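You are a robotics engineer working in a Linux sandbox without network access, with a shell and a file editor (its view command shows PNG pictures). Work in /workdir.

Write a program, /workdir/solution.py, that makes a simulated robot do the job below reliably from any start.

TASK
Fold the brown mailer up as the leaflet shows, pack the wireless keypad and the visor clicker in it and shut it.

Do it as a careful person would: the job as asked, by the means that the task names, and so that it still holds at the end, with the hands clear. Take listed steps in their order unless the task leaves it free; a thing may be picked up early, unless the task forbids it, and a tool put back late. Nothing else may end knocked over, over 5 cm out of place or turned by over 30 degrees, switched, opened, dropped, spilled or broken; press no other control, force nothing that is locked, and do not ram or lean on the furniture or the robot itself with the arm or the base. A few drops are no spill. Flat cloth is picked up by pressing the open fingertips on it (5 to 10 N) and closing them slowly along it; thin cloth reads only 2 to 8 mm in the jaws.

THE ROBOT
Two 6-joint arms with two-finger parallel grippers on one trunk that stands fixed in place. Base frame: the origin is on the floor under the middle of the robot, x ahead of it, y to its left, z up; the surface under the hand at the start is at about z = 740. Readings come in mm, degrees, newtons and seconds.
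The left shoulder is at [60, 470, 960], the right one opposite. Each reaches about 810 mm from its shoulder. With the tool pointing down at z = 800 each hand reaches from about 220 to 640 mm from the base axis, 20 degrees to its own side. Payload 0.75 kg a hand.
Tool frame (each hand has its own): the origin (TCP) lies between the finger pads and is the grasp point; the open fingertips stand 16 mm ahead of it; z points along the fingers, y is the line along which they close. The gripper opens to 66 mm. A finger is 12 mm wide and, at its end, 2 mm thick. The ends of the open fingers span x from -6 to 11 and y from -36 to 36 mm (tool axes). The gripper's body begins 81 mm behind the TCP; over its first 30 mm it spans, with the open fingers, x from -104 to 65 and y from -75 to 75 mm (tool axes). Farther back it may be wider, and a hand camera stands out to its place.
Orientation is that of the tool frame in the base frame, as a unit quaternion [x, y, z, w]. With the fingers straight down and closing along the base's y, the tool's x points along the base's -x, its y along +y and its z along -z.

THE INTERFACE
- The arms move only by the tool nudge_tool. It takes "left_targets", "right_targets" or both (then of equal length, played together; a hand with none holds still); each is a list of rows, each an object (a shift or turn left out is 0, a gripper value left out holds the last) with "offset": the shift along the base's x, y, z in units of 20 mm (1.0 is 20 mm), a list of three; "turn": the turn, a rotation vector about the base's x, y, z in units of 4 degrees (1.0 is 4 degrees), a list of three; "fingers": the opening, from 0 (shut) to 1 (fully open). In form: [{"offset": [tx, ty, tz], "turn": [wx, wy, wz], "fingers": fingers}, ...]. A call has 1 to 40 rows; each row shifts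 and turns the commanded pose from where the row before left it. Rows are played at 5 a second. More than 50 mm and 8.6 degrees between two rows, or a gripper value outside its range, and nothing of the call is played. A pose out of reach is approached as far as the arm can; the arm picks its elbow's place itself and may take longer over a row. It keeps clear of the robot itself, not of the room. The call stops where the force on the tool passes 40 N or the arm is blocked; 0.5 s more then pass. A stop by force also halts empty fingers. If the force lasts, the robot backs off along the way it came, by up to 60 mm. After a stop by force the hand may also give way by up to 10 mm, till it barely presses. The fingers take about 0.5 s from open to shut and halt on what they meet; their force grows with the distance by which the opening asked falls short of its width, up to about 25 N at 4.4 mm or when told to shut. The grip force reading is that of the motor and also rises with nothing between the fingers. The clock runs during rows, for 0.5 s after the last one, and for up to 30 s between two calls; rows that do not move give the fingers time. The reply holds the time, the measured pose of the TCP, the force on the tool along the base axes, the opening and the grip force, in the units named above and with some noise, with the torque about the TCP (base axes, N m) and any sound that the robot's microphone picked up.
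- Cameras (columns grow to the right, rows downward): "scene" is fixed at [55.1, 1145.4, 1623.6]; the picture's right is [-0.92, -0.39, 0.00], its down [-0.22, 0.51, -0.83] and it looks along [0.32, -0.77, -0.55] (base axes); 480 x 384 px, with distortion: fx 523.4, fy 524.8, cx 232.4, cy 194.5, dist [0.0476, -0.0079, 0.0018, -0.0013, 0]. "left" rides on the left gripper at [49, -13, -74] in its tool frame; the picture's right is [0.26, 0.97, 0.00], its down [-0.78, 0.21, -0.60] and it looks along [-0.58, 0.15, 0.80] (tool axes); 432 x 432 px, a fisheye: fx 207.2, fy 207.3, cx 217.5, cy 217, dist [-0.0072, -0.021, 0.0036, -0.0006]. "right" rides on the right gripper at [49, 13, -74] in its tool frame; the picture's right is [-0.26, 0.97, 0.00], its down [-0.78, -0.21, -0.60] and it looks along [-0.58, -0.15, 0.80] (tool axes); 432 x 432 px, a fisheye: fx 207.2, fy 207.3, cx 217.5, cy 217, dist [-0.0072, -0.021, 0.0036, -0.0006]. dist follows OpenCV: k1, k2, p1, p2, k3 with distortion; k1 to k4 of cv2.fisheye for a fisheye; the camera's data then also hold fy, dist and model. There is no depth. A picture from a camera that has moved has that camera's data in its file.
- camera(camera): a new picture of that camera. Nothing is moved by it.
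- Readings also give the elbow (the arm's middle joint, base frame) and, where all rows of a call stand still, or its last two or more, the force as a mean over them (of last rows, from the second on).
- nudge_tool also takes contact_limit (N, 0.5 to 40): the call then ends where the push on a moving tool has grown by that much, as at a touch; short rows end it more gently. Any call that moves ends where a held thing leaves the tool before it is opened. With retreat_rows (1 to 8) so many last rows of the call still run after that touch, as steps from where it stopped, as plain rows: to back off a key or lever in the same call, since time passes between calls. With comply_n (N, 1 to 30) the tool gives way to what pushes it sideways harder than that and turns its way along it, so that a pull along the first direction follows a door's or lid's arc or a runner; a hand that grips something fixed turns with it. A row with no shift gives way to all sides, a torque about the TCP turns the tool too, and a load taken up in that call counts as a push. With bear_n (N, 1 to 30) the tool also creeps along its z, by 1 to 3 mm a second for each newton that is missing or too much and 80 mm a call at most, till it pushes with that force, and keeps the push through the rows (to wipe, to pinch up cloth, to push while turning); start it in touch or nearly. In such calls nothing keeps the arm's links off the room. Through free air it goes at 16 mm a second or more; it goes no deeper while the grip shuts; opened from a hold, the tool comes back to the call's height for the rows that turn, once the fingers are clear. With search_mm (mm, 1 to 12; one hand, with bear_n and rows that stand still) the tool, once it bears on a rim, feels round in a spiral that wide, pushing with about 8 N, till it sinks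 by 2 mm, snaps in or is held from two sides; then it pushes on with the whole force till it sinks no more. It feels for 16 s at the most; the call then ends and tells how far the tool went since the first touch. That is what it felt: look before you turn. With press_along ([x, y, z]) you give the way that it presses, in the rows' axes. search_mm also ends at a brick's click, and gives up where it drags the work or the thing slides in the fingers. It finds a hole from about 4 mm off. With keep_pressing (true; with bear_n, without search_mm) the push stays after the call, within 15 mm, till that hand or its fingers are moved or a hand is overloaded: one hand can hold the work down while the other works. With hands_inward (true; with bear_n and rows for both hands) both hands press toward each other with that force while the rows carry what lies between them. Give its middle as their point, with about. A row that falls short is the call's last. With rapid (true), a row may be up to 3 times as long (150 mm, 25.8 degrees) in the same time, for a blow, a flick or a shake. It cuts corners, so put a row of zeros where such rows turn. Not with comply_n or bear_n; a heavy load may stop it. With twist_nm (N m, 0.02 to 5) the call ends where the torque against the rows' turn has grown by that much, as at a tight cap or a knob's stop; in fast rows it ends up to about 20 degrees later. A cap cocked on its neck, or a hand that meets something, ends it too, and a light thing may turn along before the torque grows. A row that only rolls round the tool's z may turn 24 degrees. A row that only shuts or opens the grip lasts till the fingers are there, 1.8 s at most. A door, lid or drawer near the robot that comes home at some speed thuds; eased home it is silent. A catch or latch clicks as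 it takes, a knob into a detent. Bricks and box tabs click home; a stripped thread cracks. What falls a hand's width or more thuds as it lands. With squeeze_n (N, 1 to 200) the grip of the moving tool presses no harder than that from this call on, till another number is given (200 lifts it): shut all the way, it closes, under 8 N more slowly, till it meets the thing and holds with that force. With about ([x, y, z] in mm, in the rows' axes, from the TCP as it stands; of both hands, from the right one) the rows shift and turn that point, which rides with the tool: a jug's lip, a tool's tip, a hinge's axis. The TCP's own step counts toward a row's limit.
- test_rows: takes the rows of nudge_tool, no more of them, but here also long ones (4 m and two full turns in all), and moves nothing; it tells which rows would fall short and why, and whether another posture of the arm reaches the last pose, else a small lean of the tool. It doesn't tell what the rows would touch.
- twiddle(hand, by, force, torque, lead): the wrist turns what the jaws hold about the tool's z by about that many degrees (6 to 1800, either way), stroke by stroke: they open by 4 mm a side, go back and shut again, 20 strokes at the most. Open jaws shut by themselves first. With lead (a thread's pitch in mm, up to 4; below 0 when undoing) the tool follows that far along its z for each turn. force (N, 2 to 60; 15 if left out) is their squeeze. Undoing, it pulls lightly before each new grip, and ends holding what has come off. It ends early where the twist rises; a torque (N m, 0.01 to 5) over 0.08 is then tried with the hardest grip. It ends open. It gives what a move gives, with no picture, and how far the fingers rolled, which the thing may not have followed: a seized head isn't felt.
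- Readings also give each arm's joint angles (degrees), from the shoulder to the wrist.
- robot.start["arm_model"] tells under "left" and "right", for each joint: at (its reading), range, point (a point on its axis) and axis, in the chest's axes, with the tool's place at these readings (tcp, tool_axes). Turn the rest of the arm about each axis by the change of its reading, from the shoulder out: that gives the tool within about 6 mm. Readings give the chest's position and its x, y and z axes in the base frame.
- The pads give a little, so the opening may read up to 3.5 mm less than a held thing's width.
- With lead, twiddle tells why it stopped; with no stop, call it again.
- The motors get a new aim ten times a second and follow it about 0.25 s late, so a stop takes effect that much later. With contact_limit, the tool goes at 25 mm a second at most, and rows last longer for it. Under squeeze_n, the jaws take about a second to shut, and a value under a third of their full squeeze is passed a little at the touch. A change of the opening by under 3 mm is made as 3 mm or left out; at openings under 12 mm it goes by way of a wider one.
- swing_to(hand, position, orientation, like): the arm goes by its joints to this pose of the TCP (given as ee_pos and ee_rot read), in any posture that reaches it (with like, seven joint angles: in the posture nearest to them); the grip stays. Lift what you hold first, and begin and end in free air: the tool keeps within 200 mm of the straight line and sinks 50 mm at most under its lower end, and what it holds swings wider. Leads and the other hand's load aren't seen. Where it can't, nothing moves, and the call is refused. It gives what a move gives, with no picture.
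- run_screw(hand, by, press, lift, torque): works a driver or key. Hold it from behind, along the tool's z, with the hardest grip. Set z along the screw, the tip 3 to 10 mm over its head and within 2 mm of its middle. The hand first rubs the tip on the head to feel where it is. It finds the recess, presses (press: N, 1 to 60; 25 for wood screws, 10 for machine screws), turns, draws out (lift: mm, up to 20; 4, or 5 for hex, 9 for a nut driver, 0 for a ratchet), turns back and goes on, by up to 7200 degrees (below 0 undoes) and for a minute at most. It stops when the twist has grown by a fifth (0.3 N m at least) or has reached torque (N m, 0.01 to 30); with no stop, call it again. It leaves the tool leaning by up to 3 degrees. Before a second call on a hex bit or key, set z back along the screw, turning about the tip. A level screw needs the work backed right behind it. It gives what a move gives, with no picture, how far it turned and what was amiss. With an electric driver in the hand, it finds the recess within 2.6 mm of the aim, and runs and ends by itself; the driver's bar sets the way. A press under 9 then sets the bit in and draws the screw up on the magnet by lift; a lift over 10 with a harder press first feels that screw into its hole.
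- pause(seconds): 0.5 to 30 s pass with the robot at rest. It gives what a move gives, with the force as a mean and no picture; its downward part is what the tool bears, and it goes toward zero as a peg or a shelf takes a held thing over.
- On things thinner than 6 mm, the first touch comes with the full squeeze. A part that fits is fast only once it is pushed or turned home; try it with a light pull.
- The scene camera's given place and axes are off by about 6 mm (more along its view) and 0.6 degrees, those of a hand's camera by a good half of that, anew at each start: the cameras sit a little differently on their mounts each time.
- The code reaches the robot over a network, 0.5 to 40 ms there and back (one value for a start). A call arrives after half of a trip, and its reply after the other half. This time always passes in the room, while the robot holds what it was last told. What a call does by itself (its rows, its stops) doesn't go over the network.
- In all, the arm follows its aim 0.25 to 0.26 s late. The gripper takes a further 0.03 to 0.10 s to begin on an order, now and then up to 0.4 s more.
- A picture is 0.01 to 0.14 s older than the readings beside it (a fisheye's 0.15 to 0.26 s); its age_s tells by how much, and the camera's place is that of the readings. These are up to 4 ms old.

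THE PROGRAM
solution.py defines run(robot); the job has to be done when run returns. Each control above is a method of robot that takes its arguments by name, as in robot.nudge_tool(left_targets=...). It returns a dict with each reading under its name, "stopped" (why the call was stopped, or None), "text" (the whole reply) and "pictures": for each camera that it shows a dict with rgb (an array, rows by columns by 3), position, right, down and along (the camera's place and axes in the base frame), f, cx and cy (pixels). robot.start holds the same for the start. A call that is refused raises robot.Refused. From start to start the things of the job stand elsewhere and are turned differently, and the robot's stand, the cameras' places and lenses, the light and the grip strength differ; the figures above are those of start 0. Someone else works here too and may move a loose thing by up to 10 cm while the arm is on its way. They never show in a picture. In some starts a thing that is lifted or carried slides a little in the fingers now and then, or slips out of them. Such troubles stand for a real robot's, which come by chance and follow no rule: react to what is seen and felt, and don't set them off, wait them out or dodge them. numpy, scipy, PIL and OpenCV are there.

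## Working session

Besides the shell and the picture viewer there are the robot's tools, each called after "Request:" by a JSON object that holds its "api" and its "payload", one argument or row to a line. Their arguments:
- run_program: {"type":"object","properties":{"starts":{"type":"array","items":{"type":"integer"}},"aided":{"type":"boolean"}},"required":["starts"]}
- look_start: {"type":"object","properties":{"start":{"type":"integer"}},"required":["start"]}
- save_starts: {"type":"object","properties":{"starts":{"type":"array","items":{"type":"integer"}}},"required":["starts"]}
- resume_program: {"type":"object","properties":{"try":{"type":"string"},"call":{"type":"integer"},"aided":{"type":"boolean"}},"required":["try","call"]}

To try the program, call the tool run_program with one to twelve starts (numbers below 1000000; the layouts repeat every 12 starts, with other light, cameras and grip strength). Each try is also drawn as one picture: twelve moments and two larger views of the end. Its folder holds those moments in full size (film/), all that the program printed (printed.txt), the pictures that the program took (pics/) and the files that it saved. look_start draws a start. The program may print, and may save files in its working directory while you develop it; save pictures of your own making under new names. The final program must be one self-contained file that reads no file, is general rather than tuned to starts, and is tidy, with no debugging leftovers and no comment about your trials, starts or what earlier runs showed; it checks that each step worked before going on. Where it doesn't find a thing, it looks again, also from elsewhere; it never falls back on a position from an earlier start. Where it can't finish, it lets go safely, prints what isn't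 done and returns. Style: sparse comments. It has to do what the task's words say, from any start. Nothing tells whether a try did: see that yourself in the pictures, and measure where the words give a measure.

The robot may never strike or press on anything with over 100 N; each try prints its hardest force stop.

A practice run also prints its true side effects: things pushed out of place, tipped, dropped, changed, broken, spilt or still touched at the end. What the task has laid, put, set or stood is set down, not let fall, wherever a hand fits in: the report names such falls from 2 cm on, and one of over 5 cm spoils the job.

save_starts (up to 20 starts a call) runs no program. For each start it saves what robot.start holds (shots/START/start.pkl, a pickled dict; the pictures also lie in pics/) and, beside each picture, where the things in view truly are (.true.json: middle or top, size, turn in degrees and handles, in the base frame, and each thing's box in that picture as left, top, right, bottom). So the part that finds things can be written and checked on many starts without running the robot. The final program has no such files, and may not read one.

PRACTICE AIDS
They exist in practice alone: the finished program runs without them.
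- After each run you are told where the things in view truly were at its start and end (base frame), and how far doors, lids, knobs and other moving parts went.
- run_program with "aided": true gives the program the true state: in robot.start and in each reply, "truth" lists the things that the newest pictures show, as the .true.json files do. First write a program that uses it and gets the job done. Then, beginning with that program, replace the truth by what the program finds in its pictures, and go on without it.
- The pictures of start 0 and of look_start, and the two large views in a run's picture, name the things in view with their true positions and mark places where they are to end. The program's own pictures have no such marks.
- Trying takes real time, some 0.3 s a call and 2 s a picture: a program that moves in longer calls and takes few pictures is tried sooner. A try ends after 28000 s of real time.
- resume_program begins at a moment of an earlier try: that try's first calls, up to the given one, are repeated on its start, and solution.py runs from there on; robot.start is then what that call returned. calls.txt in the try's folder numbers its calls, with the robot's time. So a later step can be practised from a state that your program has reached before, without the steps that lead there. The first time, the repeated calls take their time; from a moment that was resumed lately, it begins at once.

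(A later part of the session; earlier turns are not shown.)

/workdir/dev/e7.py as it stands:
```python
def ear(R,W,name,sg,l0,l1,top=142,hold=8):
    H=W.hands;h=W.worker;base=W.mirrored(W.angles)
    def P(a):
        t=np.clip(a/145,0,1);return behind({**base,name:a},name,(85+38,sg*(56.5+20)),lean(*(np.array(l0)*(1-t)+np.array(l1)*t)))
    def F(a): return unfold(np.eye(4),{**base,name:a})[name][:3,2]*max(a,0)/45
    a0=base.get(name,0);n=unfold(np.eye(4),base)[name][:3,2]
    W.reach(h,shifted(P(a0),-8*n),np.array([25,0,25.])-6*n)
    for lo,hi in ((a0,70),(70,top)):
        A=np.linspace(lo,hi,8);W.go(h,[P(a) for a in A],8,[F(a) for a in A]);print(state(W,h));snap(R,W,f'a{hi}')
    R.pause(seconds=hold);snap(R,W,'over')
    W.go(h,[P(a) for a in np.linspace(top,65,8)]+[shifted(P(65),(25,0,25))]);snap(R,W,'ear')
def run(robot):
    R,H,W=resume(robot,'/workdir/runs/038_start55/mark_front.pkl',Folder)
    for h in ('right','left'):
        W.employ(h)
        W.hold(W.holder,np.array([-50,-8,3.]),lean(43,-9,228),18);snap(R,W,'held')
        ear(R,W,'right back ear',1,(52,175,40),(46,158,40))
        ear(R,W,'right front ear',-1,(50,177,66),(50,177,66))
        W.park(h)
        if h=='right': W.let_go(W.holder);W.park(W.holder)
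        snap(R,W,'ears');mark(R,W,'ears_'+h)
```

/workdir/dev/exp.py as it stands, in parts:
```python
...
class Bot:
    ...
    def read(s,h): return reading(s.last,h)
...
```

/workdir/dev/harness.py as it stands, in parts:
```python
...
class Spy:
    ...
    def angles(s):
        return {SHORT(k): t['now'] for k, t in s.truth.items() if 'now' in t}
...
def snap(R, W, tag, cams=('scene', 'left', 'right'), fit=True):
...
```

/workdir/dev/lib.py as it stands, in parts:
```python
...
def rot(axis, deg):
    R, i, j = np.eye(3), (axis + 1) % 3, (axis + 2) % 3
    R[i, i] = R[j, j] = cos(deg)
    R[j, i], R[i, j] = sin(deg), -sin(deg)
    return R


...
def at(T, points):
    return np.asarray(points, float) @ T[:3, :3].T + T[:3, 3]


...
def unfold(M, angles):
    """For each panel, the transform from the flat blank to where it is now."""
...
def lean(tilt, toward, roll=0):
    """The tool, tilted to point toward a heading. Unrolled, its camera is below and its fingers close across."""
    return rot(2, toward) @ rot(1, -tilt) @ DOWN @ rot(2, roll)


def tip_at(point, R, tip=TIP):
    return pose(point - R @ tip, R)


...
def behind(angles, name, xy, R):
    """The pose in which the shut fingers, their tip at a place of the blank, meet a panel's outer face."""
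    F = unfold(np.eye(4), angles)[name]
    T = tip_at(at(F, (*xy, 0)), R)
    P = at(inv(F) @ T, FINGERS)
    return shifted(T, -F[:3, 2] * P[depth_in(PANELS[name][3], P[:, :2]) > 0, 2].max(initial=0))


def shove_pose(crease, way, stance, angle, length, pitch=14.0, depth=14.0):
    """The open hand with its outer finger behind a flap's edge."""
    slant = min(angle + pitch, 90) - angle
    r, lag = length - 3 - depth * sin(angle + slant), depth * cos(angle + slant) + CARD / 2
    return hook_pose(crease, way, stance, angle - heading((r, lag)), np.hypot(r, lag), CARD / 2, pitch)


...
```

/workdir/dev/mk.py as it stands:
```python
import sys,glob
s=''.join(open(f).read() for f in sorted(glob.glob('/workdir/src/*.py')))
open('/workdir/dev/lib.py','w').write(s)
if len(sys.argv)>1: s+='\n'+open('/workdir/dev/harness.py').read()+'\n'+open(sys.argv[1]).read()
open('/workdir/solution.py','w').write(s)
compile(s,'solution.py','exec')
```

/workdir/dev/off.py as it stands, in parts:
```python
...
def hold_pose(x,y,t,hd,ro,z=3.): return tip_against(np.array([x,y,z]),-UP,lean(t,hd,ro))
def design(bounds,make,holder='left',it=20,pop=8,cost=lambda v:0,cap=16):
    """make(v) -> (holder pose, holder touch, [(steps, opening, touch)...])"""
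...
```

Request:
{"api": "resume_program", "payload": {
  "try": "038_start55",
  "call": 308,
  "aided": true
}}

```text
start 55: the program crashed; ended at 464 s after 44 calls; force stops 7, the hardest at 49 N; side effects: wj mailer is still touched; wj mailer right side is still touched; picture: runs/039_start55/film.png
truly, at the start (base frame, mm): brown mailer middle [315.0, 5.0, 741.0], turned -84.0 degrees; wireless keypad middle [530.0, -281.0, 749.0], turned -144.0 degrees; brown mailer inside top [319.0, 5.0, 743.0], turned -84.0 degrees; visor clicker middle [429.0, 254.0, 748.0], turned 108.0 degrees; brown mailer right back ear middle [411.0, -96.0, 741.0], turned to 0.0 degrees (shut 90.0, open 0.0); brown mailer right wall top middle [330.0, -148.0, 741.0], turned to 0.0 degrees (shut 90.0, open 0.0); brown mailer right inner wall middle [333.0, -181.0, 741.0], turned to 0.0 degrees (shut 90.0, open 0.0); brown mailer right outer wall middle [327.0, -114.0, 741.0], turned to -0.0 degrees (shut 90.0, open 0.0); brown mailer right lid wing middle [497.0, -77.0, 741.0], turned to 0.0 degrees (shut 90.0, open 0.0); brown mailer right front ear middle [240.0, -113.0, 741.0], turned to -0.0 degrees (shut 90.0, open 0.0); brown mailer back wall middle [401.0, 13.0, 741.0], turned to -0.0 degrees (shut 90.0, open 0.0); brown mailer lid middle [486.0, 22.0, 741.0], turned to -0.0 degrees (shut 90.0, open 0.0); brown mailer front wall middle [228.0, -4.0, 741.0], turned to 0.0 degrees (shut 90.0, open 0.0); brown mailer left outer wall middle [303.0, 123.0, 741.0], turned to -0.0 degrees (shut 90.0, open 0.0); brown mailer left front ear middle [219.0, 105.0, 741.0], turned to -0.0 degrees (shut 90.0, open 0.0); brown mailer left wall top middle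 [300.0, 157.0, 741.0], turned to 0.0 degrees (shut 90.0, open 0.0)
truly, at the end (base frame, mm): brown mailer middle [386.0, 34.0, 748.0], turned -105.0 degrees; wireless keypad middle [528.0, -215.0, 749.0], turned -140.0 degrees; visor clicker middle [435.0, 274.0, 748.0], turned 90.0 degrees; brown mailer right wall top middle [347.0, -113.0, 762.0], turned to -1.6 degrees (shut 90.0, open 0.0); brown mailer right outer wall middle [355.0, -81.0, 756.0], turned to 8.9 degrees (shut 90.0, open 0.0); brown mailer right inner wall middle [338.0, -145.0, 767.0], turned to -0.0 degrees (shut 90.0, open 0.0); brown mailer right front ear middle [275.0, -50.0, 757.0], turned to 0.1 degrees (shut 90.0, open 0.0); brown mailer front wall middle [303.0, 57.0, 754.0], turned to 0.3 degrees (shut 90.0, open 0.0); brown mailer back wall middle [470.0, 10.0, 744.0], turned to 3.6 degrees (shut 90.0, open 0.0); brown mailer right back ear middle [440.0, -95.0, 747.0], turned to 0.3 degrees (shut 90.0, open 0.0); brown mailer left outer wall middle [418.0, 148.0, 745.0], turned to 1.6 degrees (shut 90.0, open 0.0); brown mailer left front ear middle [333.0, 162.0, 751.0], turned to 1.3 degrees (shut 90.0, open 0.0); brown mailer left back ear middle [498.0, 117.0, 742.0], turned to 1.6 degrees (shut 90.0, open 0.0); brown mailer left wall top middle [427.0, 181.0, 745.0], turned to 0.5 degrees (shut 90.0, open 0.0); brown mailer lid middle [553.0, -12.0, 744.0], turned to 0.2 degrees (shut 90.0, open 0.0); brown mailer right lid wing middle [527.0, -108.0, 747.0], turned to 0.0 degrees (shut 90.0, open 0.0)
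truly, parts that move: brown mailer right back ear turns from 90 (shut) to 0 (open) degrees: 0 at the start, 0 to 0.4 on the way, 0.3 at the end; brown mailer right wall top turns from 90 (shut) to 0 (open) degrees: 0 at the start, -1.6 to 1.4 on the way, -1.6 at the end; brown mailer right inner wall turns from 90 (shut) to 0 (open) degrees: 0 at the start, 0 to 0 on the way, -0 at the end; brown mailer right outer wall turns from 90 (shut) to 0 (open) degrees: -0 at the start, -0.1 to 9 on the way, 8.9 at the end; brown mailer right lid wing turns from 90 (shut) to 0 (open) degrees: 0 at the start, 0 to 0 on the way, 0 at the end; brown mailer right front ear turns from 90 (shut) to 0 (open) degrees: -0 at the start, -0 to 0.1 on the way, 0.1 at the end; brown mailer back wall turns from 90 (shut) to 0 (open) degrees: -0 at the start, -0.1 to 3.6 on the way, 3.6 at the end; brown mailer lid turns from 90 (shut) to 0 (open) degrees: -0 at the start, -0 to 0.2 on the way, 0.2 at the end
[13] held: box 383,-37,-89  | fit [0.1 0.7] 0.8 0.85
  [16] ODD stopped in row 3 (right hand): the force on the tool passed its limit at 48 N (the readings are from after the stop); the commanded pose is now the measured one
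  [18] ODD stopped in row 5 (right hand): the force on the tool passed its limit at 40 N (the readings are from after the stop); the commanded pose is now the measured one
r tip [137.6  84.3   7.2] aim [137.6  84.3   7.2] F [-0.9  2.5  4.8] w 0.0
[21] a70: box 383,-37,-89  | fit [-2.2  0.9] 0.7 0.89
r tip [53.2 77.7 35.6] aim [57.  76.5 27.4] F [ 4.6 -3.3  3.3] w 0.0
[25] a142: box 383,-37,-89  | fit [-1.7  0.8] 0.6 0.78
[29] over: box 383,-37,-89  | fit [-1.8  0.8] 0.6 0.79
[33] ear: box 383,-37,-89  | fit [-1.9  0.9] 0.7 0.82
  [35] ODD stopped in row 3 (right hand): the force on the tool passed its limit at 42 N (the readings are from after the stop); the commanded pose is now the measured one
  [37] ODD stopped in row 5 (right hand): the force on the tool passed its limit at 44 N (the readings are from after the stop); the commanded pose is now the measured one
r tip [127.9 -41.6   6.6] aim [127.9 -41.6   6.6] F [ 0.4 -2.2  2.8] w 0.0
[40] a70: box 385,-29,-90  | fit [-1.8  1.2] 0.2 0.72
r tip [ 54.6 -74.6  27.6] aim [ 56.6 -76.5  26.9] F [ 5.2 -3.2  1.9] w 0.3
[44] a142: box 386,34,-105 TILT 4 back=4 Lbe=2 Louter=2 Router=9 Rtop=-2 | fit [15.1 -7.8] 5.7 0.29
Traceback (most recent call last):
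  File "solution.py", line 1052, in run
    ear(R,W,'right front ear',-1,(50,177,66),(50,177,66))
    ~~~^^^^^^^^^^^^^^^^^^^^^^^^^^^^^^^^^^^^^^^^^^^^^^^^^^
  File "solution.py", line 1043, in ear
    A=np.linspace(lo,hi,8);W.go(h,[P(a) for a in A],8,[F(a) for a in A]);print(state(W,h));snap(R,W,f'a{hi}')
                                                                                           ~~~~^^^^^^^^^^^^^^
  File "solution.py", line 1019, in snap
    assert not STRICT or R.truth['brown mailer'].get('tilt', 0) < 25 and norm((M - W.M)[:3, 3]) < 12, 'box lost'
           ^^^^^^^^^^^^^^^^^^^^^^^^^^^^^^^^^^^^^^^^^^^^^^^^^^^^^^^^^^^^^^^^^^^^^^^^^^^^^^^^^^^^^^^^^
AssertionError: box lost
```

```bash
cd /workdir && wc -l runs/038_start55/calls.txt runs/039_start55/calls.txt; head -5 runs/038_start55/calls.txt | cut -c1-200; tail -4 runs/038_start55/calls.txt | cut -c1-200; echo; head -5 runs/039_start55/calls.txt | cut -c1-200; sed -n '305,312p' runs/039_start55/calls.txt | cut -c1-200; ls runs | tail -25; diff <(cut -c1-200 runs/038_start55/calls.txt) <(cut -c1-200 runs/039_start55/calls.txt) | head -20
```

```text
  308 runs/038_start55/calls.txt
  352 runs/039_start55/calls.txt
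  660 total
1 0.8 s swing_to
2 1.6 s swing_to
3 3.9 s nudge_tool
4 12.6 s nudge_tool
5 16.7 s nudge_tool
305 415.2 s nudge_tool
306 415.2 s camera
307 415.2 s camera
308 415.3 s camera

1 0.8 s swing_to
2 1.6 s swing_to
3 3.9 s nudge_tool
4 12.6 s nudge_tool
5 16.7 s nudge_tool
305 414.8 s nudge_tool
306 414.8 s camera
307 414.9 s camera
308 414.9 s camera
309 417.7 s nudge_tool
310 419.0 s nudge_tool
311 420.0 s nudge_tool
312 420.9 s nudge_tool
016_start55
017_start55
018_start55
019_start55
020_start55
021_start55
022_start55
023_start55
024_start55
025_start19
025_start55
026_start55
027_start55
028_start55
029_start55
030_start55
031_start55
032_start55
033_start55
034_start55
035_start55
036_start55
037_start55
038_start55
039_start55
104,199c104,199
< 104 174.2 s nudge_tool
< 105 176.8 s nudge_tool
< 106 178.3 s nudge_tool
< 107 179.8 s nudge_tool
< 108 181.1 s nudge_tool
< 109 186.6 s nudge_tool
< 110 187.9 s nudge_tool
< 111 188.9 s nudge_tool
< 112 189.6 s nudge_tool
< 113 190.4 s nudge_tool
< 114 191.1 s nudge_tool
< 115 191.8 s nudge_tool
< 116 192.6 s nudge_tool
< 117 193.7 s nudge_tool
< 118 193.7 s camera
< 119 193.7 s camera
< 120 193.7 s camera
< 121 198.8 s nudge_tool
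< 122 200.3 s nudge_tool
```

View /workdir/runs/039_start55/film.png

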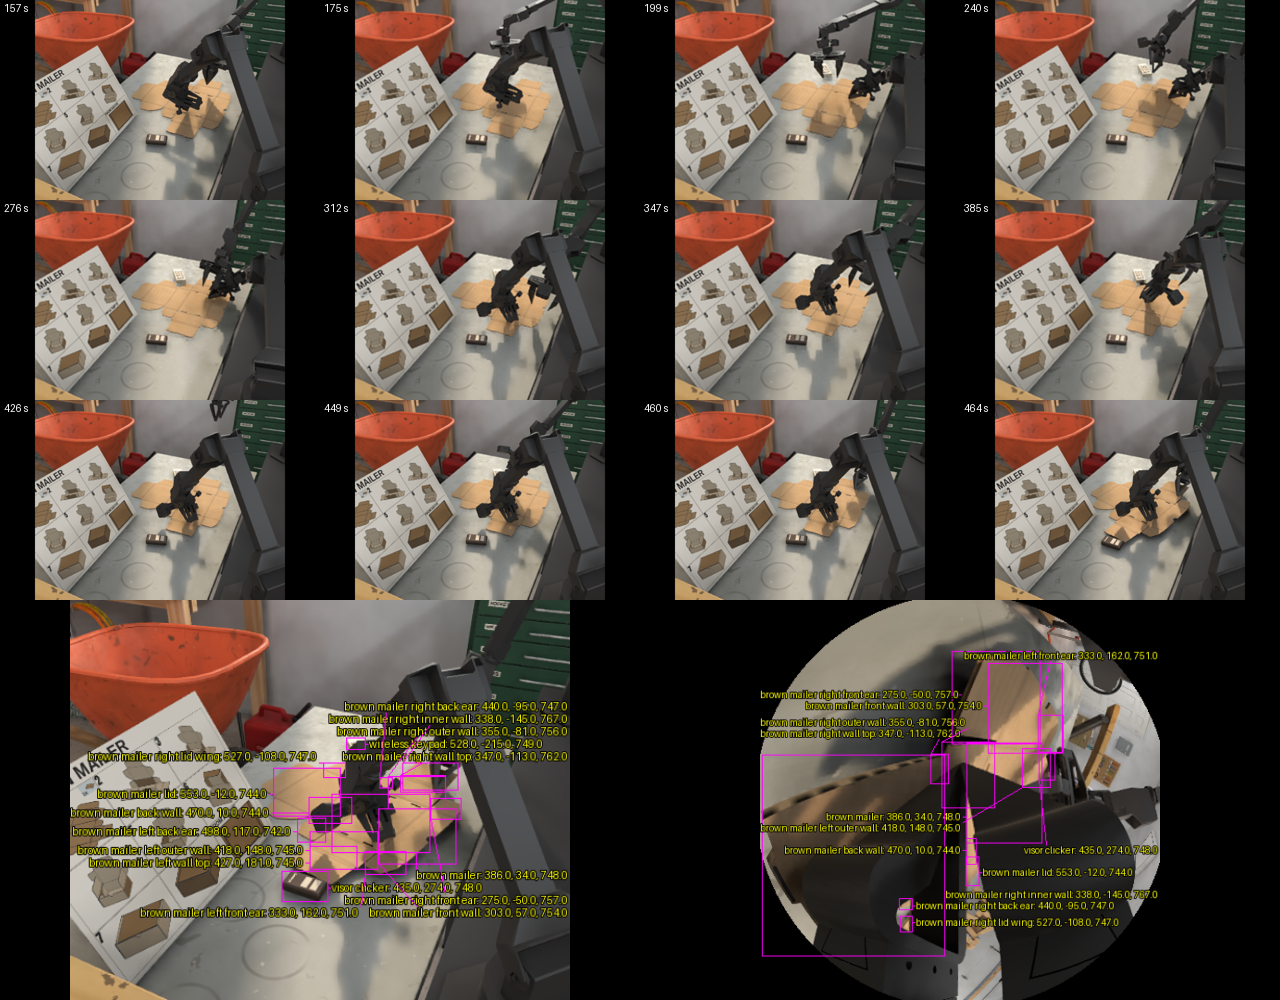

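```bash
cd /workdir && head -12 runs/038_start55/printed.txt | cut -c1-400; paste <(sed -n '86,125p' runs/038_start55/calls.txt) <(sed -n '86,125p' runs/039_start55/calls.txt); ls runs/039_start55 runs/039_start55/film runs/039_start55/pics | head -80; paste runs/038_start55/calls.txt runs/039_start55/calls.txt | awk '{d=$6-$2; if (d-p>0.15||p-d>0.15) print $1,$2,$6; p=d}' | head -20
```

```text
[5] start: box 376,-27,-89  | fit [-2.4  1.6] 0.3 0.48
{'name': 'wireless keypad', 'centre': [530.0, -281.0, 749.0], 'size': [46.0, 114.0, 18.0], 'yaw': -144.0, 'tilt': 0, 'foot_top_z': [740.0, 758.0], 'call': 5}
45.1
[31] held: box 377,-28,-89  | fit [1.4 3.3] 1.0 0.81
MARK held call 120
touch [102.6 119.5   1.8]
in [102.6 112.2   2.2] [-1.6 13.   2.5]
up [ 3.1 42.5 34.3] 54.60841400848585
[50] hooked: box 376,-30,-90 back=6 lid=-2 | fit [1.8 1. ] -0.1 0.73
touch [104.4 118.5   2.2]
in [105.9 112.6   2.3] [-6.7 20.9  0.4]
up [ 1.4 40.3 36.6] 54.42917452780605
86 156.8 s nudge_tool	86 156.8 s nudge_tool
87 156.8 s camera	87 156.8 s camera
88 156.8 s camera	88 156.8 s camera
89 156.8 s camera	89 156.8 s camera
90 158.0 s nudge_tool	90 158.0 s nudge_tool
91 159.3 s nudge_tool	91 159.3 s nudge_tool
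92 159.3 s camera	92 159.3 s camera
93 159.3 s camera	93 159.3 s camera
94 159.4 s camera	94 159.4 s camera
95 161.4 s nudge_tool	95 161.4 s nudge_tool
96 165.7 s nudge_tool	96 165.7 s nudge_tool
97 167.2 s nudge_tool	97 167.2 s nudge_tool
98 168.1 s nudge_tool	98 168.1 s nudge_tool
99 169.0 s nudge_tool	99 169.0 s nudge_tool
100 169.9 s nudge_tool	100 169.9 s nudge_tool
101 170.9 s nudge_tool	101 170.9 s nudge_tool
102 171.6 s nudge_tool	102 171.6 s nudge_tool
103 173.1 s nudge_tool	103 173.1 s nudge_tool
104 174.2 s nudge_tool	104 174.8 s nudge_tool
105 176.8 s nudge_tool	105 177.3 s nudge_tool
106 178.3 s nudge_tool	106 179.4 s nudge_tool
107 179.8 s nudge_tool	107 180.3 s nudge_tool
108 181.1 s nudge_tool	108 181.7 s nudge_tool
109 186.6 s nudge_tool	109 187.1 s nudge_tool
110 187.9 s nudge_tool	110 188.6 s nudge_tool
111 188.9 s nudge_tool	111 189.6 s nudge_tool
112 189.6 s nudge_tool	112 190.3 s nudge_tool
113 190.4 s nudge_tool	113 191.0 s nudge_tool
114 191.1 s nudge_tool	114 191.7 s nudge_tool
115 191.8 s nudge_tool	115 192.5 s nudge_tool
116 192.6 s nudge_tool	116 193.2 s nudge_tool
117 193.7 s nudge_tool	117 194.3 s nudge_tool
118 193.7 s camera	118 194.3 s camera
119 193.7 s camera	119 194.3 s camera
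120 193.7 s camera	120 194.4 s camera
121 198.8 s nudge_tool	121 199.4 s nudge_tool
122 200.3 s nudge_tool	122 200.9 s nudge_tool
123 201.2 s nudge_tool	123 201.9 s nudge_tool
124 202.2 s nudge_tool	124 202.8 s nudge_tool
125 203.1 s nudge_tool	125 203.7 s nudge_tool
runs/039_start55:
calls.txt
d_013_held.pkl
d_021_a70.pkl
d_025_a142.pkl
d_029_over.pkl
d_033_ear.pkl
d_040_a70.pkl
d_044_a142.pkl
film
film.png
pics
printed.txt
s_013_held_left.png
s_013_held_right.png
s_013_held_scene.png
s_021_a70_left.png
s_021_a70_right.png
s_021_a70_scene.png
s_025_a142_left.png
s_025_a142_right.png
s_025_a142_scene.png
s_029_over_left.png
s_029_over_right.png
s_029_over_scene.png
s_033_ear_left.png
s_033_ear_right.png
s_033_ear_scene.png
s_040_a70_left.png
s_040_a70_right.png
s_040_a70_scene.png
s_044_a142_left.png
s_044_a142_right.png
s_044_a142_scene.png
solution.py

runs/039_start55/film:
00_157s.png
01_175s.png
02_199s.png
03_240s.png
04_276s.png
05_312s.png
06_347s.png
07_385s.png
08_426s.png
09_449s.png
10_460s.png
11_464s.png

runs/039_start55/pics:
348_right.json
348_right.png
359_scene.json
359_scene.png
360_left.json
360_left.png
361_right.json
361_right.png
367_scene.json
367_scene.png
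368_left.json
368_left.png
369_right.json
369_right.png
371_scene.json
371_scene.png
372_left.json
372_left.png
373_right.json
373_right.png
375_scene.json
375_scene.png
376_left.json
376_left.png
377_right.json
377_right.png
379_scene.json
379_scene.png
380_left.json
104 174.2 174.8
106 178.3 179.4
107 179.8 180.3
110 187.9 188.6
147 224.6 224.9
158 239.6 240.1
160 242.5 242.7
191 267.3 267.2
220 307.9 308.0
242 331.5 331.2
309 417.7 
310 419.0 
311 420.0 
312 420.9 
313 421.8 
314 422.7 
315 423.6 
316 424.4 
317 425.1 
318 426.2 
```

```bash
cd /workdir
sed -i "s|    for h in ('right','left'):\n        W.employ|XX|" dev/e7.py && python3 - <<'E'
s=open('/workdir/dev/e7.py').read()
s=s.replace("mark_front.pkl',Folder)\n","mark_front.pkl',Folder);R.base-=1\n    snap(R,W,'start');assert W.angles['front']>60 and R.truth['front wall']['call']>0\n")
open('/workdir/dev/e7.py','w').write(s)
E
python3 dev/mk.py dev/e7.py
```

```text
(no output)
```

Request:
{"api": "resume_program", "payload": {
  "try": "038_start55",
  "call": 307,
  "aided": true
}}

```text
start 55: the program crashed; ended at 415 s after 3 calls; force stops 0; side effects: none; picture: runs/040_start55/film.png
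truly, at the start (base frame, mm): brown mailer middle [315.0, 5.0, 741.0], turned -84.0 degrees; wireless keypad middle [530.0, -281.0, 749.0], turned -144.0 degrees; brown mailer inside top [319.0, 5.0, 743.0], turned -84.0 degrees; visor clicker middle [429.0, 254.0, 748.0], turned 108.0 degrees; brown mailer right back ear middle [411.0, -96.0, 741.0], turned to 0.0 degrees (shut 90.0, open 0.0); brown mailer right wall top middle [330.0, -148.0, 741.0], turned to 0.0 degrees (shut 90.0, open 0.0); brown mailer right inner wall middle [333.0, -181.0, 741.0], turned to 0.0 degrees (shut 90.0, open 0.0); brown mailer right outer wall middle [327.0, -114.0, 741.0], turned to -0.0 degrees (shut 90.0, open 0.0); brown mailer right lid wing middle [497.0, -77.0, 741.0], turned to 0.0 degrees (shut 90.0, open 0.0); brown mailer right front ear middle [240.0, -113.0, 741.0], turned to -0.0 degrees (shut 90.0, open 0.0); brown mailer back wall middle [401.0, 13.0, 741.0], turned to -0.0 degrees (shut 90.0, open 0.0); brown mailer lid middle [486.0, 22.0, 741.0], turned to -0.0 degrees (shut 90.0, open 0.0); brown mailer front wall middle [228.0, -4.0, 741.0], turned to 0.0 degrees (shut 90.0, open 0.0); brown mailer left outer wall middle [303.0, 123.0, 741.0], turned to -0.0 degrees (shut 90.0, open 0.0); brown mailer left front ear middle [219.0, 105.0, 741.0], turned to -0.0 degrees (shut 90.0, open 0.0); brown mailer left wall top middle [300.0, 157.0, 741.0], turned to 0.0 degrees (shut 90.0, open 0.0)
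truly, at the end (base frame, mm): brown mailer middle [379.0, -35.0, 741.0], turned -91.0 degrees; wireless keypad middle [344.0, -420.0, 749.0], turned -144.0 degrees; brown mailer inside top [383.0, -35.0, 743.0], turned -91.0 degrees; visor clicker middle [429.0, 254.0, 748.0], turned 108.0 degrees; brown mailer right lid wing middle [467.0, -136.0, 853.0], turned to -1.3 degrees (shut 90.0, open 0.0); brown mailer right inner wall middle [376.0, -221.0, 742.0], turned to -0.0 degrees (shut 90.0, open 0.0); brown mailer right back ear middle [439.0, -146.0, 770.0], turned to 6.3 degrees (shut 90.0, open 0.0); brown mailer left lid wing middle [469.0, 63.0, 854.0], turned to 0.0 degrees (shut 90.0, open 0.0); brown mailer tuck flap middle [491.0, -37.0, 931.0], turned to -0.0 degrees (shut 90.0, open 0.0); brown mailer right wall top middle [377.0, -188.0, 742.0], turned to 0.9 degrees (shut 90.0, open 0.0); mailer leaflet middle [659.0, 360.0, 873.0], turned -89.0 degrees; brown mailer left inner wall middle [382.0, 151.0, 742.0], turned to -0.0 degrees (shut 90.0, open 0.0); brown mailer right front ear middle [315.0, -144.0, 770.0], turned to -8.5 degrees (shut 90.0, open 0.0); brown mailer right outer wall middle [377.0, -154.0, 742.0], turned to 0.0 degrees (shut 90.0, open 0.0); brown mailer lid middle [468.0, -36.0, 853.0], turned to -0.6 degrees (shut 90.0, open 0.0); brown mailer left wall top middle [381.0, 118.0, 742.0], turned to 0.6 degrees (shut 90.0, open 0.0)
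truly, parts that move: brown mailer right back ear turns from 90 (shut) to 0 (open) degrees: 0 at the start, -0.2 to 26.1 on the way, 6.3 at the end; brown mailer right wall top turns from 90 (shut) to 0 (open) degrees: 0 at the start, 0 to 1.1 on the way, 0.9 at the end; brown mailer right inner wall turns from 90 (shut) to 0 (open) degrees: 0 at the start, 0 to 0 on the way, -0 at the end; brown mailer right outer wall turns from 90 (shut) to 0 (open) degrees: -0 at the start, -0.1 to 0.4 on the way, 0 at the end; brown mailer right lid wing turns from 90 (shut) to 0 (open) degrees: 0 at the start, -1.4 to 0 on the way, -1.3 at the end; brown mailer right front ear turns from 90 (shut) to 0 (open) degrees: -0 at the start, -21.8 to 0.1 on the way, -8.5 at the end; brown mailer back wall turns from 90 (shut) to 0 (open) degrees: -0 at the start, -0 to 133.4 on the way, 74.2 at the end; brown mailer lid turns from 90 (shut) to 0 (open) degrees: -0 at the start, -3.6 to -0 on the way, -0.6 at the end
[3] start: box 379,-35,-91 back?=74 front?=85 Lfe?=-8 Rbe=6 Rfe=-8 | fit [-1.5  1.6] 0.6 0.84
Traceback (most recent call last):
  File "solution.py", line 1048, in run
    snap(R,W,'start');assert W.angles['front']>60 and R.truth['front wall']['call']>0
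                             ^^^^^^^^^^^^^^^^^^^^^^^^^^^^^^^^^^^^^^^^^^^^^^^^^^^^^^^^
AssertionError
```

```bash
cd /workdir && sed -i "s|;assert W.angles\['front'\]>60 and R.truth\['front wall'\]\['call'\]>0||" dev/e7.py && python3 dev/mk.py dev/e7.py
```

```text
(no output)
```

Request:
{"api": "resume_program", "payload": {
  "try": "038_start55",
  "call": 307,
  "aided": true
}}

```text
start 55: the program ran to its end; ended at 575 s after 136 calls; force stops 1, the hardest at 41 N; side effects: wj mailer is still touched; wj mailer right front ear is still touched; wj mailer right back ear is still touched; picture: runs/041_start55/film.png
truly, at the start (base frame, mm): brown mailer middle [315.0, 5.0, 741.0], turned -84.0 degrees; wireless keypad middle [530.0, -281.0, 749.0], turned -144.0 degrees; brown mailer inside top [319.0, 5.0, 743.0], turned -84.0 degrees; visor clicker middle [429.0, 254.0, 748.0], turned 108.0 degrees; brown mailer right back ear middle [411.0, -96.0, 741.0], turned to 0.0 degrees (shut 90.0, open 0.0); brown mailer right wall top middle [330.0, -148.0, 741.0], turned to 0.0 degrees (shut 90.0, open 0.0); brown mailer right inner wall middle [333.0, -181.0, 741.0], turned to 0.0 degrees (shut 90.0, open 0.0); brown mailer right outer wall middle [327.0, -114.0, 741.0], turned to -0.0 degrees (shut 90.0, open 0.0); brown mailer right lid wing middle [497.0, -77.0, 741.0], turned to 0.0 degrees (shut 90.0, open 0.0); brown mailer right front ear middle [240.0, -113.0, 741.0], turned to -0.0 degrees (shut 90.0, open 0.0); brown mailer back wall middle [401.0, 13.0, 741.0], turned to -0.0 degrees (shut 90.0, open 0.0); brown mailer lid middle [486.0, 22.0, 741.0], turned to -0.0 degrees (shut 90.0, open 0.0); brown mailer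 front wall middle [228.0, -4.0, 741.0], turned to 0.0 degrees (shut 90.0, open 0.0); brown mailer left outer wall middle [303.0, 123.0, 741.0], turned to -0.0 degrees (shut 90.0, open 0.0); brown mailer left front ear middle [219.0, 105.0, 741.0], turned to -0.0 degrees (shut 90.0, open 0.0); brown mailer left wall top middle [300.0, 157.0, 741.0], turned to 0.0 degrees (shut 90.0, open 0.0)
truly, at the end (base frame, mm): brown mailer middle [405.0, -41.0, 741.0], turned -90.0 degrees; wireless keypad middle [344.0, -420.0, 749.0], turned -144.0 degrees; brown mailer inside top [409.0, -41.0, 743.0], turned -90.0 degrees; visor clicker middle [429.0, 254.0, 748.0], turned 108.0 degrees; brown mailer right front ear middle [355.0, -147.0, 773.0], turned to 34.3 degrees (shut 90.0, open 0.0); brown mailer right back ear middle [436.0, -130.0, 770.0], turned to 79.6 degrees (shut 90.0, open 0.0); brown mailer right outer wall middle [406.0, -160.0, 741.0], turned to 0.0 degrees (shut 90.0, open 0.0); brown mailer front wall middle [340.0, -41.0, 771.0], turned to 74.1 degrees (shut 90.0, open 0.0); brown mailer right wall top middle [406.0, -194.0, 742.0], turned to 0.7 degrees (shut 90.0, open 0.0); brown mailer back wall middle [460.0, -41.0, 772.0], turned to 92.5 degrees (shut 90.0, open 0.0); brown mailer right inner wall middle [406.0, -227.0, 742.0], turned to -0.0 degrees (shut 90.0, open 0.0); brown mailer right lid wing middle [458.0, -140.0, 858.0], turned to -1.1 degrees (shut 90.0, open 0.0); brown mailer lid middle [457.0, -41.0, 857.0], turned to -0.0 degrees (shut 90.0, open 0.0); brown mailer left front ear middle [363.0, 52.0, 776.0], turned to 71.0 degrees (shut 90.0, open 0.0); brown mailer left back ear middle [435.0, 50.0, 770.0], turned to 77.4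 degrees (shut 90.0, open 0.0); brown mailer left outer wall middle [404.0, 78.0, 741.0], turned to -0.0 degrees (shut 90.0, open 0.0)
truly, parts that move: brown mailer right back ear turns from 90 (shut) to 0 (open) degrees: 0 at the start, 0 to 140.5 on the way, 79.6 at the end; brown mailer right wall top turns from 90 (shut) to 0 (open) degrees: 0 at the start, 0 to 0.9 on the way, 0.7 at the end; brown mailer right inner wall turns from 90 (shut) to 0 (open) degrees: 0 at the start, 0 to 0 on the way, -0 at the end; brown mailer right outer wall turns from 90 (shut) to 0 (open) degrees: -0 at the start, -0 to 2.7 on the way, 0 at the end; brown mailer right lid wing turns from 90 (shut) to 0 (open) degrees: 0 at the start, -1.3 to 0 on the way, -1.1 at the end; brown mailer right front ear turns from 90 (shut) to 0 (open) degrees: -0 at the start, -8.5 to 146.6 on the way, 34.3 at the end; brown mailer back wall turns from 90 (shut) to 0 (open) degrees: -0 at the start, -0 to 92.5 on the way, 92.5 at the end; brown mailer lid turns from 90 (shut) to 0 (open) degrees: -0 at the start, -0.6 to -0 on the way, -0 at the end
0.75
r tip [59.3 36.3 28. ] aim [58.3 35.5 28.3] F [ 5.1 -3.6  3.6] w 0.0
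[33] a142: box 380,-36,-91 back=67 front=85 Lfe=-8 Rbe=138 Rfe=-8 | fit [-1.5  1.6] 0.7 0.69
[37] over: box 380,-36,-91 back=67 front=85 Lfe=-8 Rbe=140 Rfe=-8 | fit [-1.3  1.4] 0.6 0.65
[41] ear: box 380,-36,-91 back=67 front=85 Lfe=-8 Rbe=83 Rfe=-8 | fit [-0.9  2. ] 1.1 0.83
r tip [101.8 -25.4  25.2] aim [103.  -24.4  24.3] F [ 3.5 -4.7  2.5] w 0.0
[51] a70: box 380,-36,-91 back=67 front=86 Lfe=-8 Rbe=83 Rfe=70 | fit [-1.   1.9] 1.0 0.77
r tip [ 56.7 -33.7  24.5] aim [ 58.8 -30.   23.8] F [ 4.1 -1.8  4.3] w 0.0
[55] a142: box 380,-36,-91 back=67 front=79 Lfe=-8 Rbe=83 Rfe=146 | fit [-0.7  2. ] 1.0 0.80
[59] over: box 380,-36,-91 back=67 front=78 Lfe=-8 Rbe=83 Rfe=147 | fit [-0.7  2.4] 1.0 0.76
[63] ear: box 380,-36,-91 back=67 front=78 Lfe=-8 Rbe=83 Rfe=87 | fit [-0.6  1.7] 1.0 0.77
[70] ears: box 379,-36,-91 back?=67 front?=78 Lfe?=-8 Rbe=83 Rfe=87 | fit [-0.   1.6] 0.5 0.63
MARK ears_right call 377
  [77] ODD stopped in row 2 (right hand): the force on the tool passed its limit at 41 N (the readings are from after the stop); the commanded pose is now the measured one
[84] held: box 398,-36,-88 TILT 1 back=92 front=74 Lfe=-8 Rbe=81 Rfe=37 | fit [1.  0.7] 0.0 0.54
l tip [104.4  17.1  15.4] aim [101.2  21.1  20. ] F [-1.5  4.2 -5.1] w 0.0
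[96] a70: box 398,-36,-87 TILT 1 back=92 front=74 Lbe=67 Lfe=-8 Rbe=80 Rfe=35 | fit [-4.2  2.1] -0.5 0.57
l tip [60.2 31.  18.6] aim [58.7 27.6 20.3] F [ 7.1 -4.8  4.6] w 0.0
[100] a142: box 403,-40,-89 back=92 front=74 Lbe=126 Lfe=-8 Rbe=80 Rfe=35 | fit [1.1 3.4] 0.2 0.71
[104] over: box 404,-40,-89 back=92 front=74 Lbe=128 Lfe=-8 Rbe=80 Rfe=35 | fit [0.5 2.7] 0.2 0.71
[108] ear: box 404,-40,-89 back=92 front=74 Lbe=104 Lfe=-8 Rbe=80 Rfe=35 | fit [-0.   2.5] 0.3 0.71
l tip [102.1 -32.2  32. ] aim [103.1 -29.6  30.2] F [ 4.6 -5.1  2.9] w 0.0
[120] a70: box 404,-40,-89 back=92 front=76 Lbe=104 Lfe=70 Rbe=80 Rfe=30 | fit [-1.4  2.1] 0.5 0.61
l tip [ 65.3 -22.6  34.9] aim [ 58.8 -35.1  28.6] F [19.4 -3.2 10. ] w 0.0
[124] a142: box 404,-40,-89 back=92 front=74 Lbe=100 Lfe=119 Lwing=-2 Rbe=80 Rfe=34 | fit [-2.5  2.8] 0.4 0.49
[128] over: box 405,-41,-90 back=92 front=74 Lbe=77 Lfe=121 Lwing=-2 Rbe=80 Rfe=34 | fit [-2.3  2.5] 1.1 0.59
[132] ear: box 405,-41,-90 back=92 front=74 Lbe=77 Lfe=71 Rbe=80 Rfe=34 | fit [-1.4  1.8] 0.7 0.54
[136] ears: box 405,-41,-90 back=92 front=74 Lbe=77 Lfe=71 Rbe=80 Rfe=34 | fit [-3.9  3.7] 0.2 0.82
MARK ears_left call 443
```

```bash
cd /workdir && cat > dev/sd.py <<'E'
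def side(o,th,h='right'): return {h+' outer':o,h+' top':th/2,h+' inner':th/2}
def stance_of(t,sideways,roll): return rot(1,t)@rot(0,sideways)@lean(0,180,roll)
def roll_pose(o,th,t,y=0,sideways=0,roll=90,r1=42,wide=0):
    F=unfold(np.eye(4),side(o,th));R=stance_of(t,sideways,roll)
    lead=at(F['right inner'],(156.3+r1,y,0));out=R[:,1]*np.sign(R[0,1]);O=F['right outer']
    w=np.clip(wide+((O[:3,3]-lead)@O[:3,2]/(out@O[:3,2]) if out@O[:3,2]<-.1 else 99),0,62)
    lead=lead-F['right inner'][:3,2]*max(0,-2*out@F['right inner'][:3,2])
    return tip_at(lead+out*w/2,R),w
def curl_pose(o,th,y=0,sideways=0,roll=90,pitch=20):
    F=unfold(np.eye(4),side(o,th));c=at(F['right inner'],(156.3,y,1.5))-(0,0,1.5)
    return shove_pose(c,(1,0,0),(sideways,roll),o+th,58.7,pitch,16)
ROLL=((30,55,52,30),(50,85,52,15),(70,95,42,5),(90,105,28,0),(90,125,22,0),(90,145,14,0),(90,165,5,0),(90,180,0,0))
CURL=((8,15),(25,45),(40,75),(55,100),(70,110))
def ear_steps(base,name,sg,l0,l1,A=(0,50,100,145)):
    return [(behind({**base,name:a},name,(85+38,sg*(56.5+20)),lean(*(np.array(l0)*(1-a/145)+np.array(l1)*a/145))),{name:a}) for a in A]
E
cat > dev/t8.py <<'E'
exec(open('/workdir/dev/off.py').read());exec(open('/workdir/dev/sd.py').read())
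W.angles={'back':76,'front':85,'left back ear':90,'left front ear':90,**side(90,180,'left')}
E={'right back ear':86,'right front ear':86};SD=('right inner','right top','right outer')
def make(v):
    strokes=[(ear_steps(W.angles,'right back ear',1,(52,175,40),(46,158,40),(0,145)),0,('right back ear',)),
      (ear_steps(W.angles,'right front ear',-1,(50,177,66),(50,177,66),(0,145)),0,('right front ear',)),
      ([(curl_pose(o,th,v[5],v[6],90),{**E,**side(o,th)}) for o,th in CURL[2:4]],66,SD)]
    for o,th,t,wide in ROLL[1::2]:
        T,w=roll_pose(o,th,t,v[7],v[8],90,wide=wide);strokes.append(([(T,{**E,**side(o,th)})],w,SD))
    return hold_pose(*v[:5]),('floor',),strokes
def cost(v): return 0.1*abs(v[0])+0.03*abs(v[1])+max(0,abs(lean(*v[2:5])[2,1])-.5)*50+.05*abs(v[6])+.05*abs(v[8])+.03*abs(v[5])+.03*abs(v[7])
v=design([(-60,10),(-30,30),(5,45),(-50,50),(-180,180),(-25,25),(-20,20),(-25,25),(-25,25)],make,cost=cost,it=25,pop=7,cap=12)
E
time timeout 560 python3 dev/t8.py
```

```text
best [-8. 10. 16. 15. 71. -6. 10. -6. 11.] 0.6
{'Rbe': 0} room 30 q [ 54.  51.  69.   8.  45. -97.] floor:3/30 front:26/8 lid:28/9 Lfe:30/9 Lbe:19/11 Louter:20/6 Ltop:15/6 Linner:15/8
{'Rbe': 86, 'Rfe': 86, 'Router': 90, 'Rtop': 90, 'Rinner': 90} room 30 q [ 54.  51.  69.   8.  45. -97.] floor:3/30 front:26/8 lid:28/9 Lfe:30/9 Lbe:19/11 Louter:20/6 Ltop:15/6 Linner:15/8
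{'Rbe': 0} room 19 q [ 22.  42. 104.  86.  45. -95.] Rbe:1/30
{'Rbe': 145} room 24 q [ 39.  35. 112. 114.  22. -96.] Rbe:2/30 Rwing:21/7
{'Rfe': 0} room 17 q [ 33.  31. 133. 112.  42. -94.] Rfe:-0/30
{'Rfe': 145} room 20 q [ 38.  35. 118. 106.  37. -79.] front:2/30 Rfe:2/30 Rinner:30/13 Rwing:30/9
{'Rbe': 86, 'Rfe': 86, 'Router': 40, 'Rtop': 38, 'Rinner': 38} room 30 q [ 45.  20. 108.  13.  32.  37.] Rinner:3/30
{'Rbe': 86, 'Rfe': 86, 'Router': 55, 'Rtop': 50, 'Rinner': 50} room 12 q [ 49.  25. 102.  11.  32.  43.] Rinner:3/30
{'Rbe': 86, 'Rfe': 86, 'Router': 50, 'Rtop': 42, 'Rinner': 42} room 30 q [ 30.  26. 128. 113.  38. -69.] Router:12/30 Rinner:1/30
{'Rbe': 86, 'Rfe': 86, 'Router': 90, 'Rtop': 52, 'Rinner': 52} room 14 q [ 46.  28. 111.  40.  17.  13.] Rfe:1/30 Rbe:11/30 Router:3/30 Rinner:1/30
{'Rbe': 86, 'Rfe': 86, 'Router': 90, 'Rtop': 72, 'Rinner': 72} room 5 q [ 50.  31. 103.   1.  27.  50.] lid:30/13 tuck:30/13 Rfe:2/30 Rbe:9/30 Router:2/30 Rtop:11/30 Rinner:1/30 Rwing:30/10
{'Rbe': 86, 'Rfe': 86, 'Router': 90, 'Rtop': 90, 'Rinner': 90} room 4 q [ 53.  36.  95. -13.  43.  62.] lid:30/10 tuck:30/10 Rfe:1/30 Rbe:9/30 Router:2/30 Rtop:1/30 Rinner:1/30 Rwing:30/10
real	1m16.897s
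user	1m16.211s
sys	0m0.105s
```

```bash
cd /workdir && cat > dev/t8.py <<'E'
exec(open('/workdir/dev/off.py').read());exec(open('/workdir/dev/sd.py').read())
W.angles={'back':76,'front':85,'left back ear':90,'left front ear':90,**(side(90,180,'left') if sys.argv[1]=='1' else {})}
E={'right back ear':86,'right front ear':86};SD=('right inner','right top','right outer')
def make(v):
    strokes=[(ear_steps(W.angles,'right back ear',1,(52,175,40),(46,158,40),(145,)),0,('right back ear',)),
      (ear_steps(W.angles,'right front ear',-1,(50,177,66),(50,177,66),(145,)),0,('right front ear',)),
      ([(curl_pose(o,th,v[5],v[6],90),{**E,**side(o,th)}) for o,th in CURL[3:4]],66,SD)]
    for o,th,t,wide in ROLL[3::2]:
        T,w=roll_pose(o,th,t,v[7],v[8],90,wide=wide);strokes.append(([(T,{**E,**side(o,th)})],w,SD))
    return hold_pose(*v[:5]),('floor',),strokes
def cost(v): return 0.02*abs(v[0])+0.03*abs(v[1])+max(0,abs(lean(*v[2:5])[2,1])-.5)*50+.05*abs(v[6])+.05*abs(v[8])+.03*abs(v[5])+.05*abs(v[7])
v=design([(-60,-10),(-30,30),(0,45),(-70,70),(0,360),(-25,25),(-20,20),(-15,15),(-5,25)],make,cost=cost,it=60,pop=7,cap=12)
E
timeout 560 python3 dev/t8.py 0 > v/a.txt & cd /workdir; timeout 560 python3 dev/t8.py 1 > v/b.txt; wait; cat v/a.txt v/b.txt | sed "s/'Rbe': 86, 'Rfe': 86, //"
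```

```text
best [-12.   2.  15.  -2.  63.   0.   6.  -1.  12.] 2.3
{'Rbe': 145} room 30 q [  53.   52.   68.   12.   50. -109.] floor:2/30 lid:30/8 Lfe:30/14 Lbe:18/10
{'Router': 90, 'Rtop': 90, 'Rinner': 90} room 30 q [  53.   52.   68.   12.   50. -109.] floor:2/30 lid:30/8 Lfe:30/14 Lbe:18/10
{'Rbe': 145} room 29 q [ 39.  35. 112. 114.  22. -96.] Rbe:2/30 Rwing:21/7
{'Rfe': 145} room 20 q [ 38.  35. 118. 106.  37. -79.] front:2/30 Rfe:2/30 Rinner:30/13 Rwing:30/9
{'Router': 55, 'Rtop': 50, 'Rinner': 50} room 4 q [47. 27. 98. 15. 37. 37.] tuck:30/8 Rinner:3/30
{'Router': 90, 'Rtop': 52, 'Rinner': 52} room 13 q [ 45.  28. 111.  39.  16.  13.] Rfe:1/30 Rbe:6/30 Router:2/30 Rinner:1/30
{'Router': 90, 'Rtop': 72, 'Rinner': 72} room 10 q [ 49.  32. 103.  -0.  27.  51.] lid:30/9 tuck:30/12 Rfe:1/30 Rbe:4/30 Router:1/30 Rtop:11/30 Rinner:1/30 Rwing:30/8
{'Router': 90, 'Rtop': 90, 'Rinner': 90} room 9 q [ 53.  36.  94. -14.  43.  62.] lid:30/7 tuck:30/7 Rfe:1/30 Rbe:4/30 Router:2/30 Rtop:1/30 Rinner:1/30 Rwing:30/7
best [-15.   1.  13.  11.  64.   0.   6.  -1.  12.] 2.3
{'Rbe': 145} room 30 q [ 55.  51.  69.   7.  49. -93.] floor:3/30 front:21/13 Louter:17/13 Ltop:11/13 Linner:11/14
{'Router': 90, 'Rtop': 90, 'Rinner': 90} room 30 q [ 55.  51.  69.   7.  49. -93.] floor:3/30 front:21/13 Louter:17/13 Ltop:11/13 Linner:11/14
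{'Rbe': 145} room 26 q [ 39.  35. 112. 114.  22. -96.] Rbe:2/30 Rwing:21/7
{'Rfe': 145} room 20 q [ 38.  35. 118. 106.  37. -79.] front:2/30 Rfe:2/30 Rinner:30/13 Rwing:30/9
{'Router': 55, 'Rtop': 50, 'Rinner': 50} room 9 q [47. 27. 98. 15. 37. 37.] tuck:30/8 Rinner:3/30
{'Router': 90, 'Rtop': 52, 'Rinner': 52} room 18 q [ 46.  28. 111.  39.  16.  13.] Rfe:1/30 Rbe:6/30 Router:2/30 Rinner:1/30
{'Router': 90, 'Rtop': 72, 'Rinner': 72} room 7 q [ 49.  32. 103.  -1.  27.  51.] lid:30/10 tuck:30/12 Rfe:1/30 Rbe:4/30 Router:1/30 Rtop:11/30 Rinner:1/30 Rwing:30/8
{'Router': 90, 'Rtop': 90, 'Rinner': 90} room 7 q [ 53.  36.  95. -14.  43.  63.] lid:30/7 tuck:30/7 Rfe:1/30 Rbe:3/30 Router:2/30 Rtop:1/30 Rinner:1/30 Rwing:30/7
```

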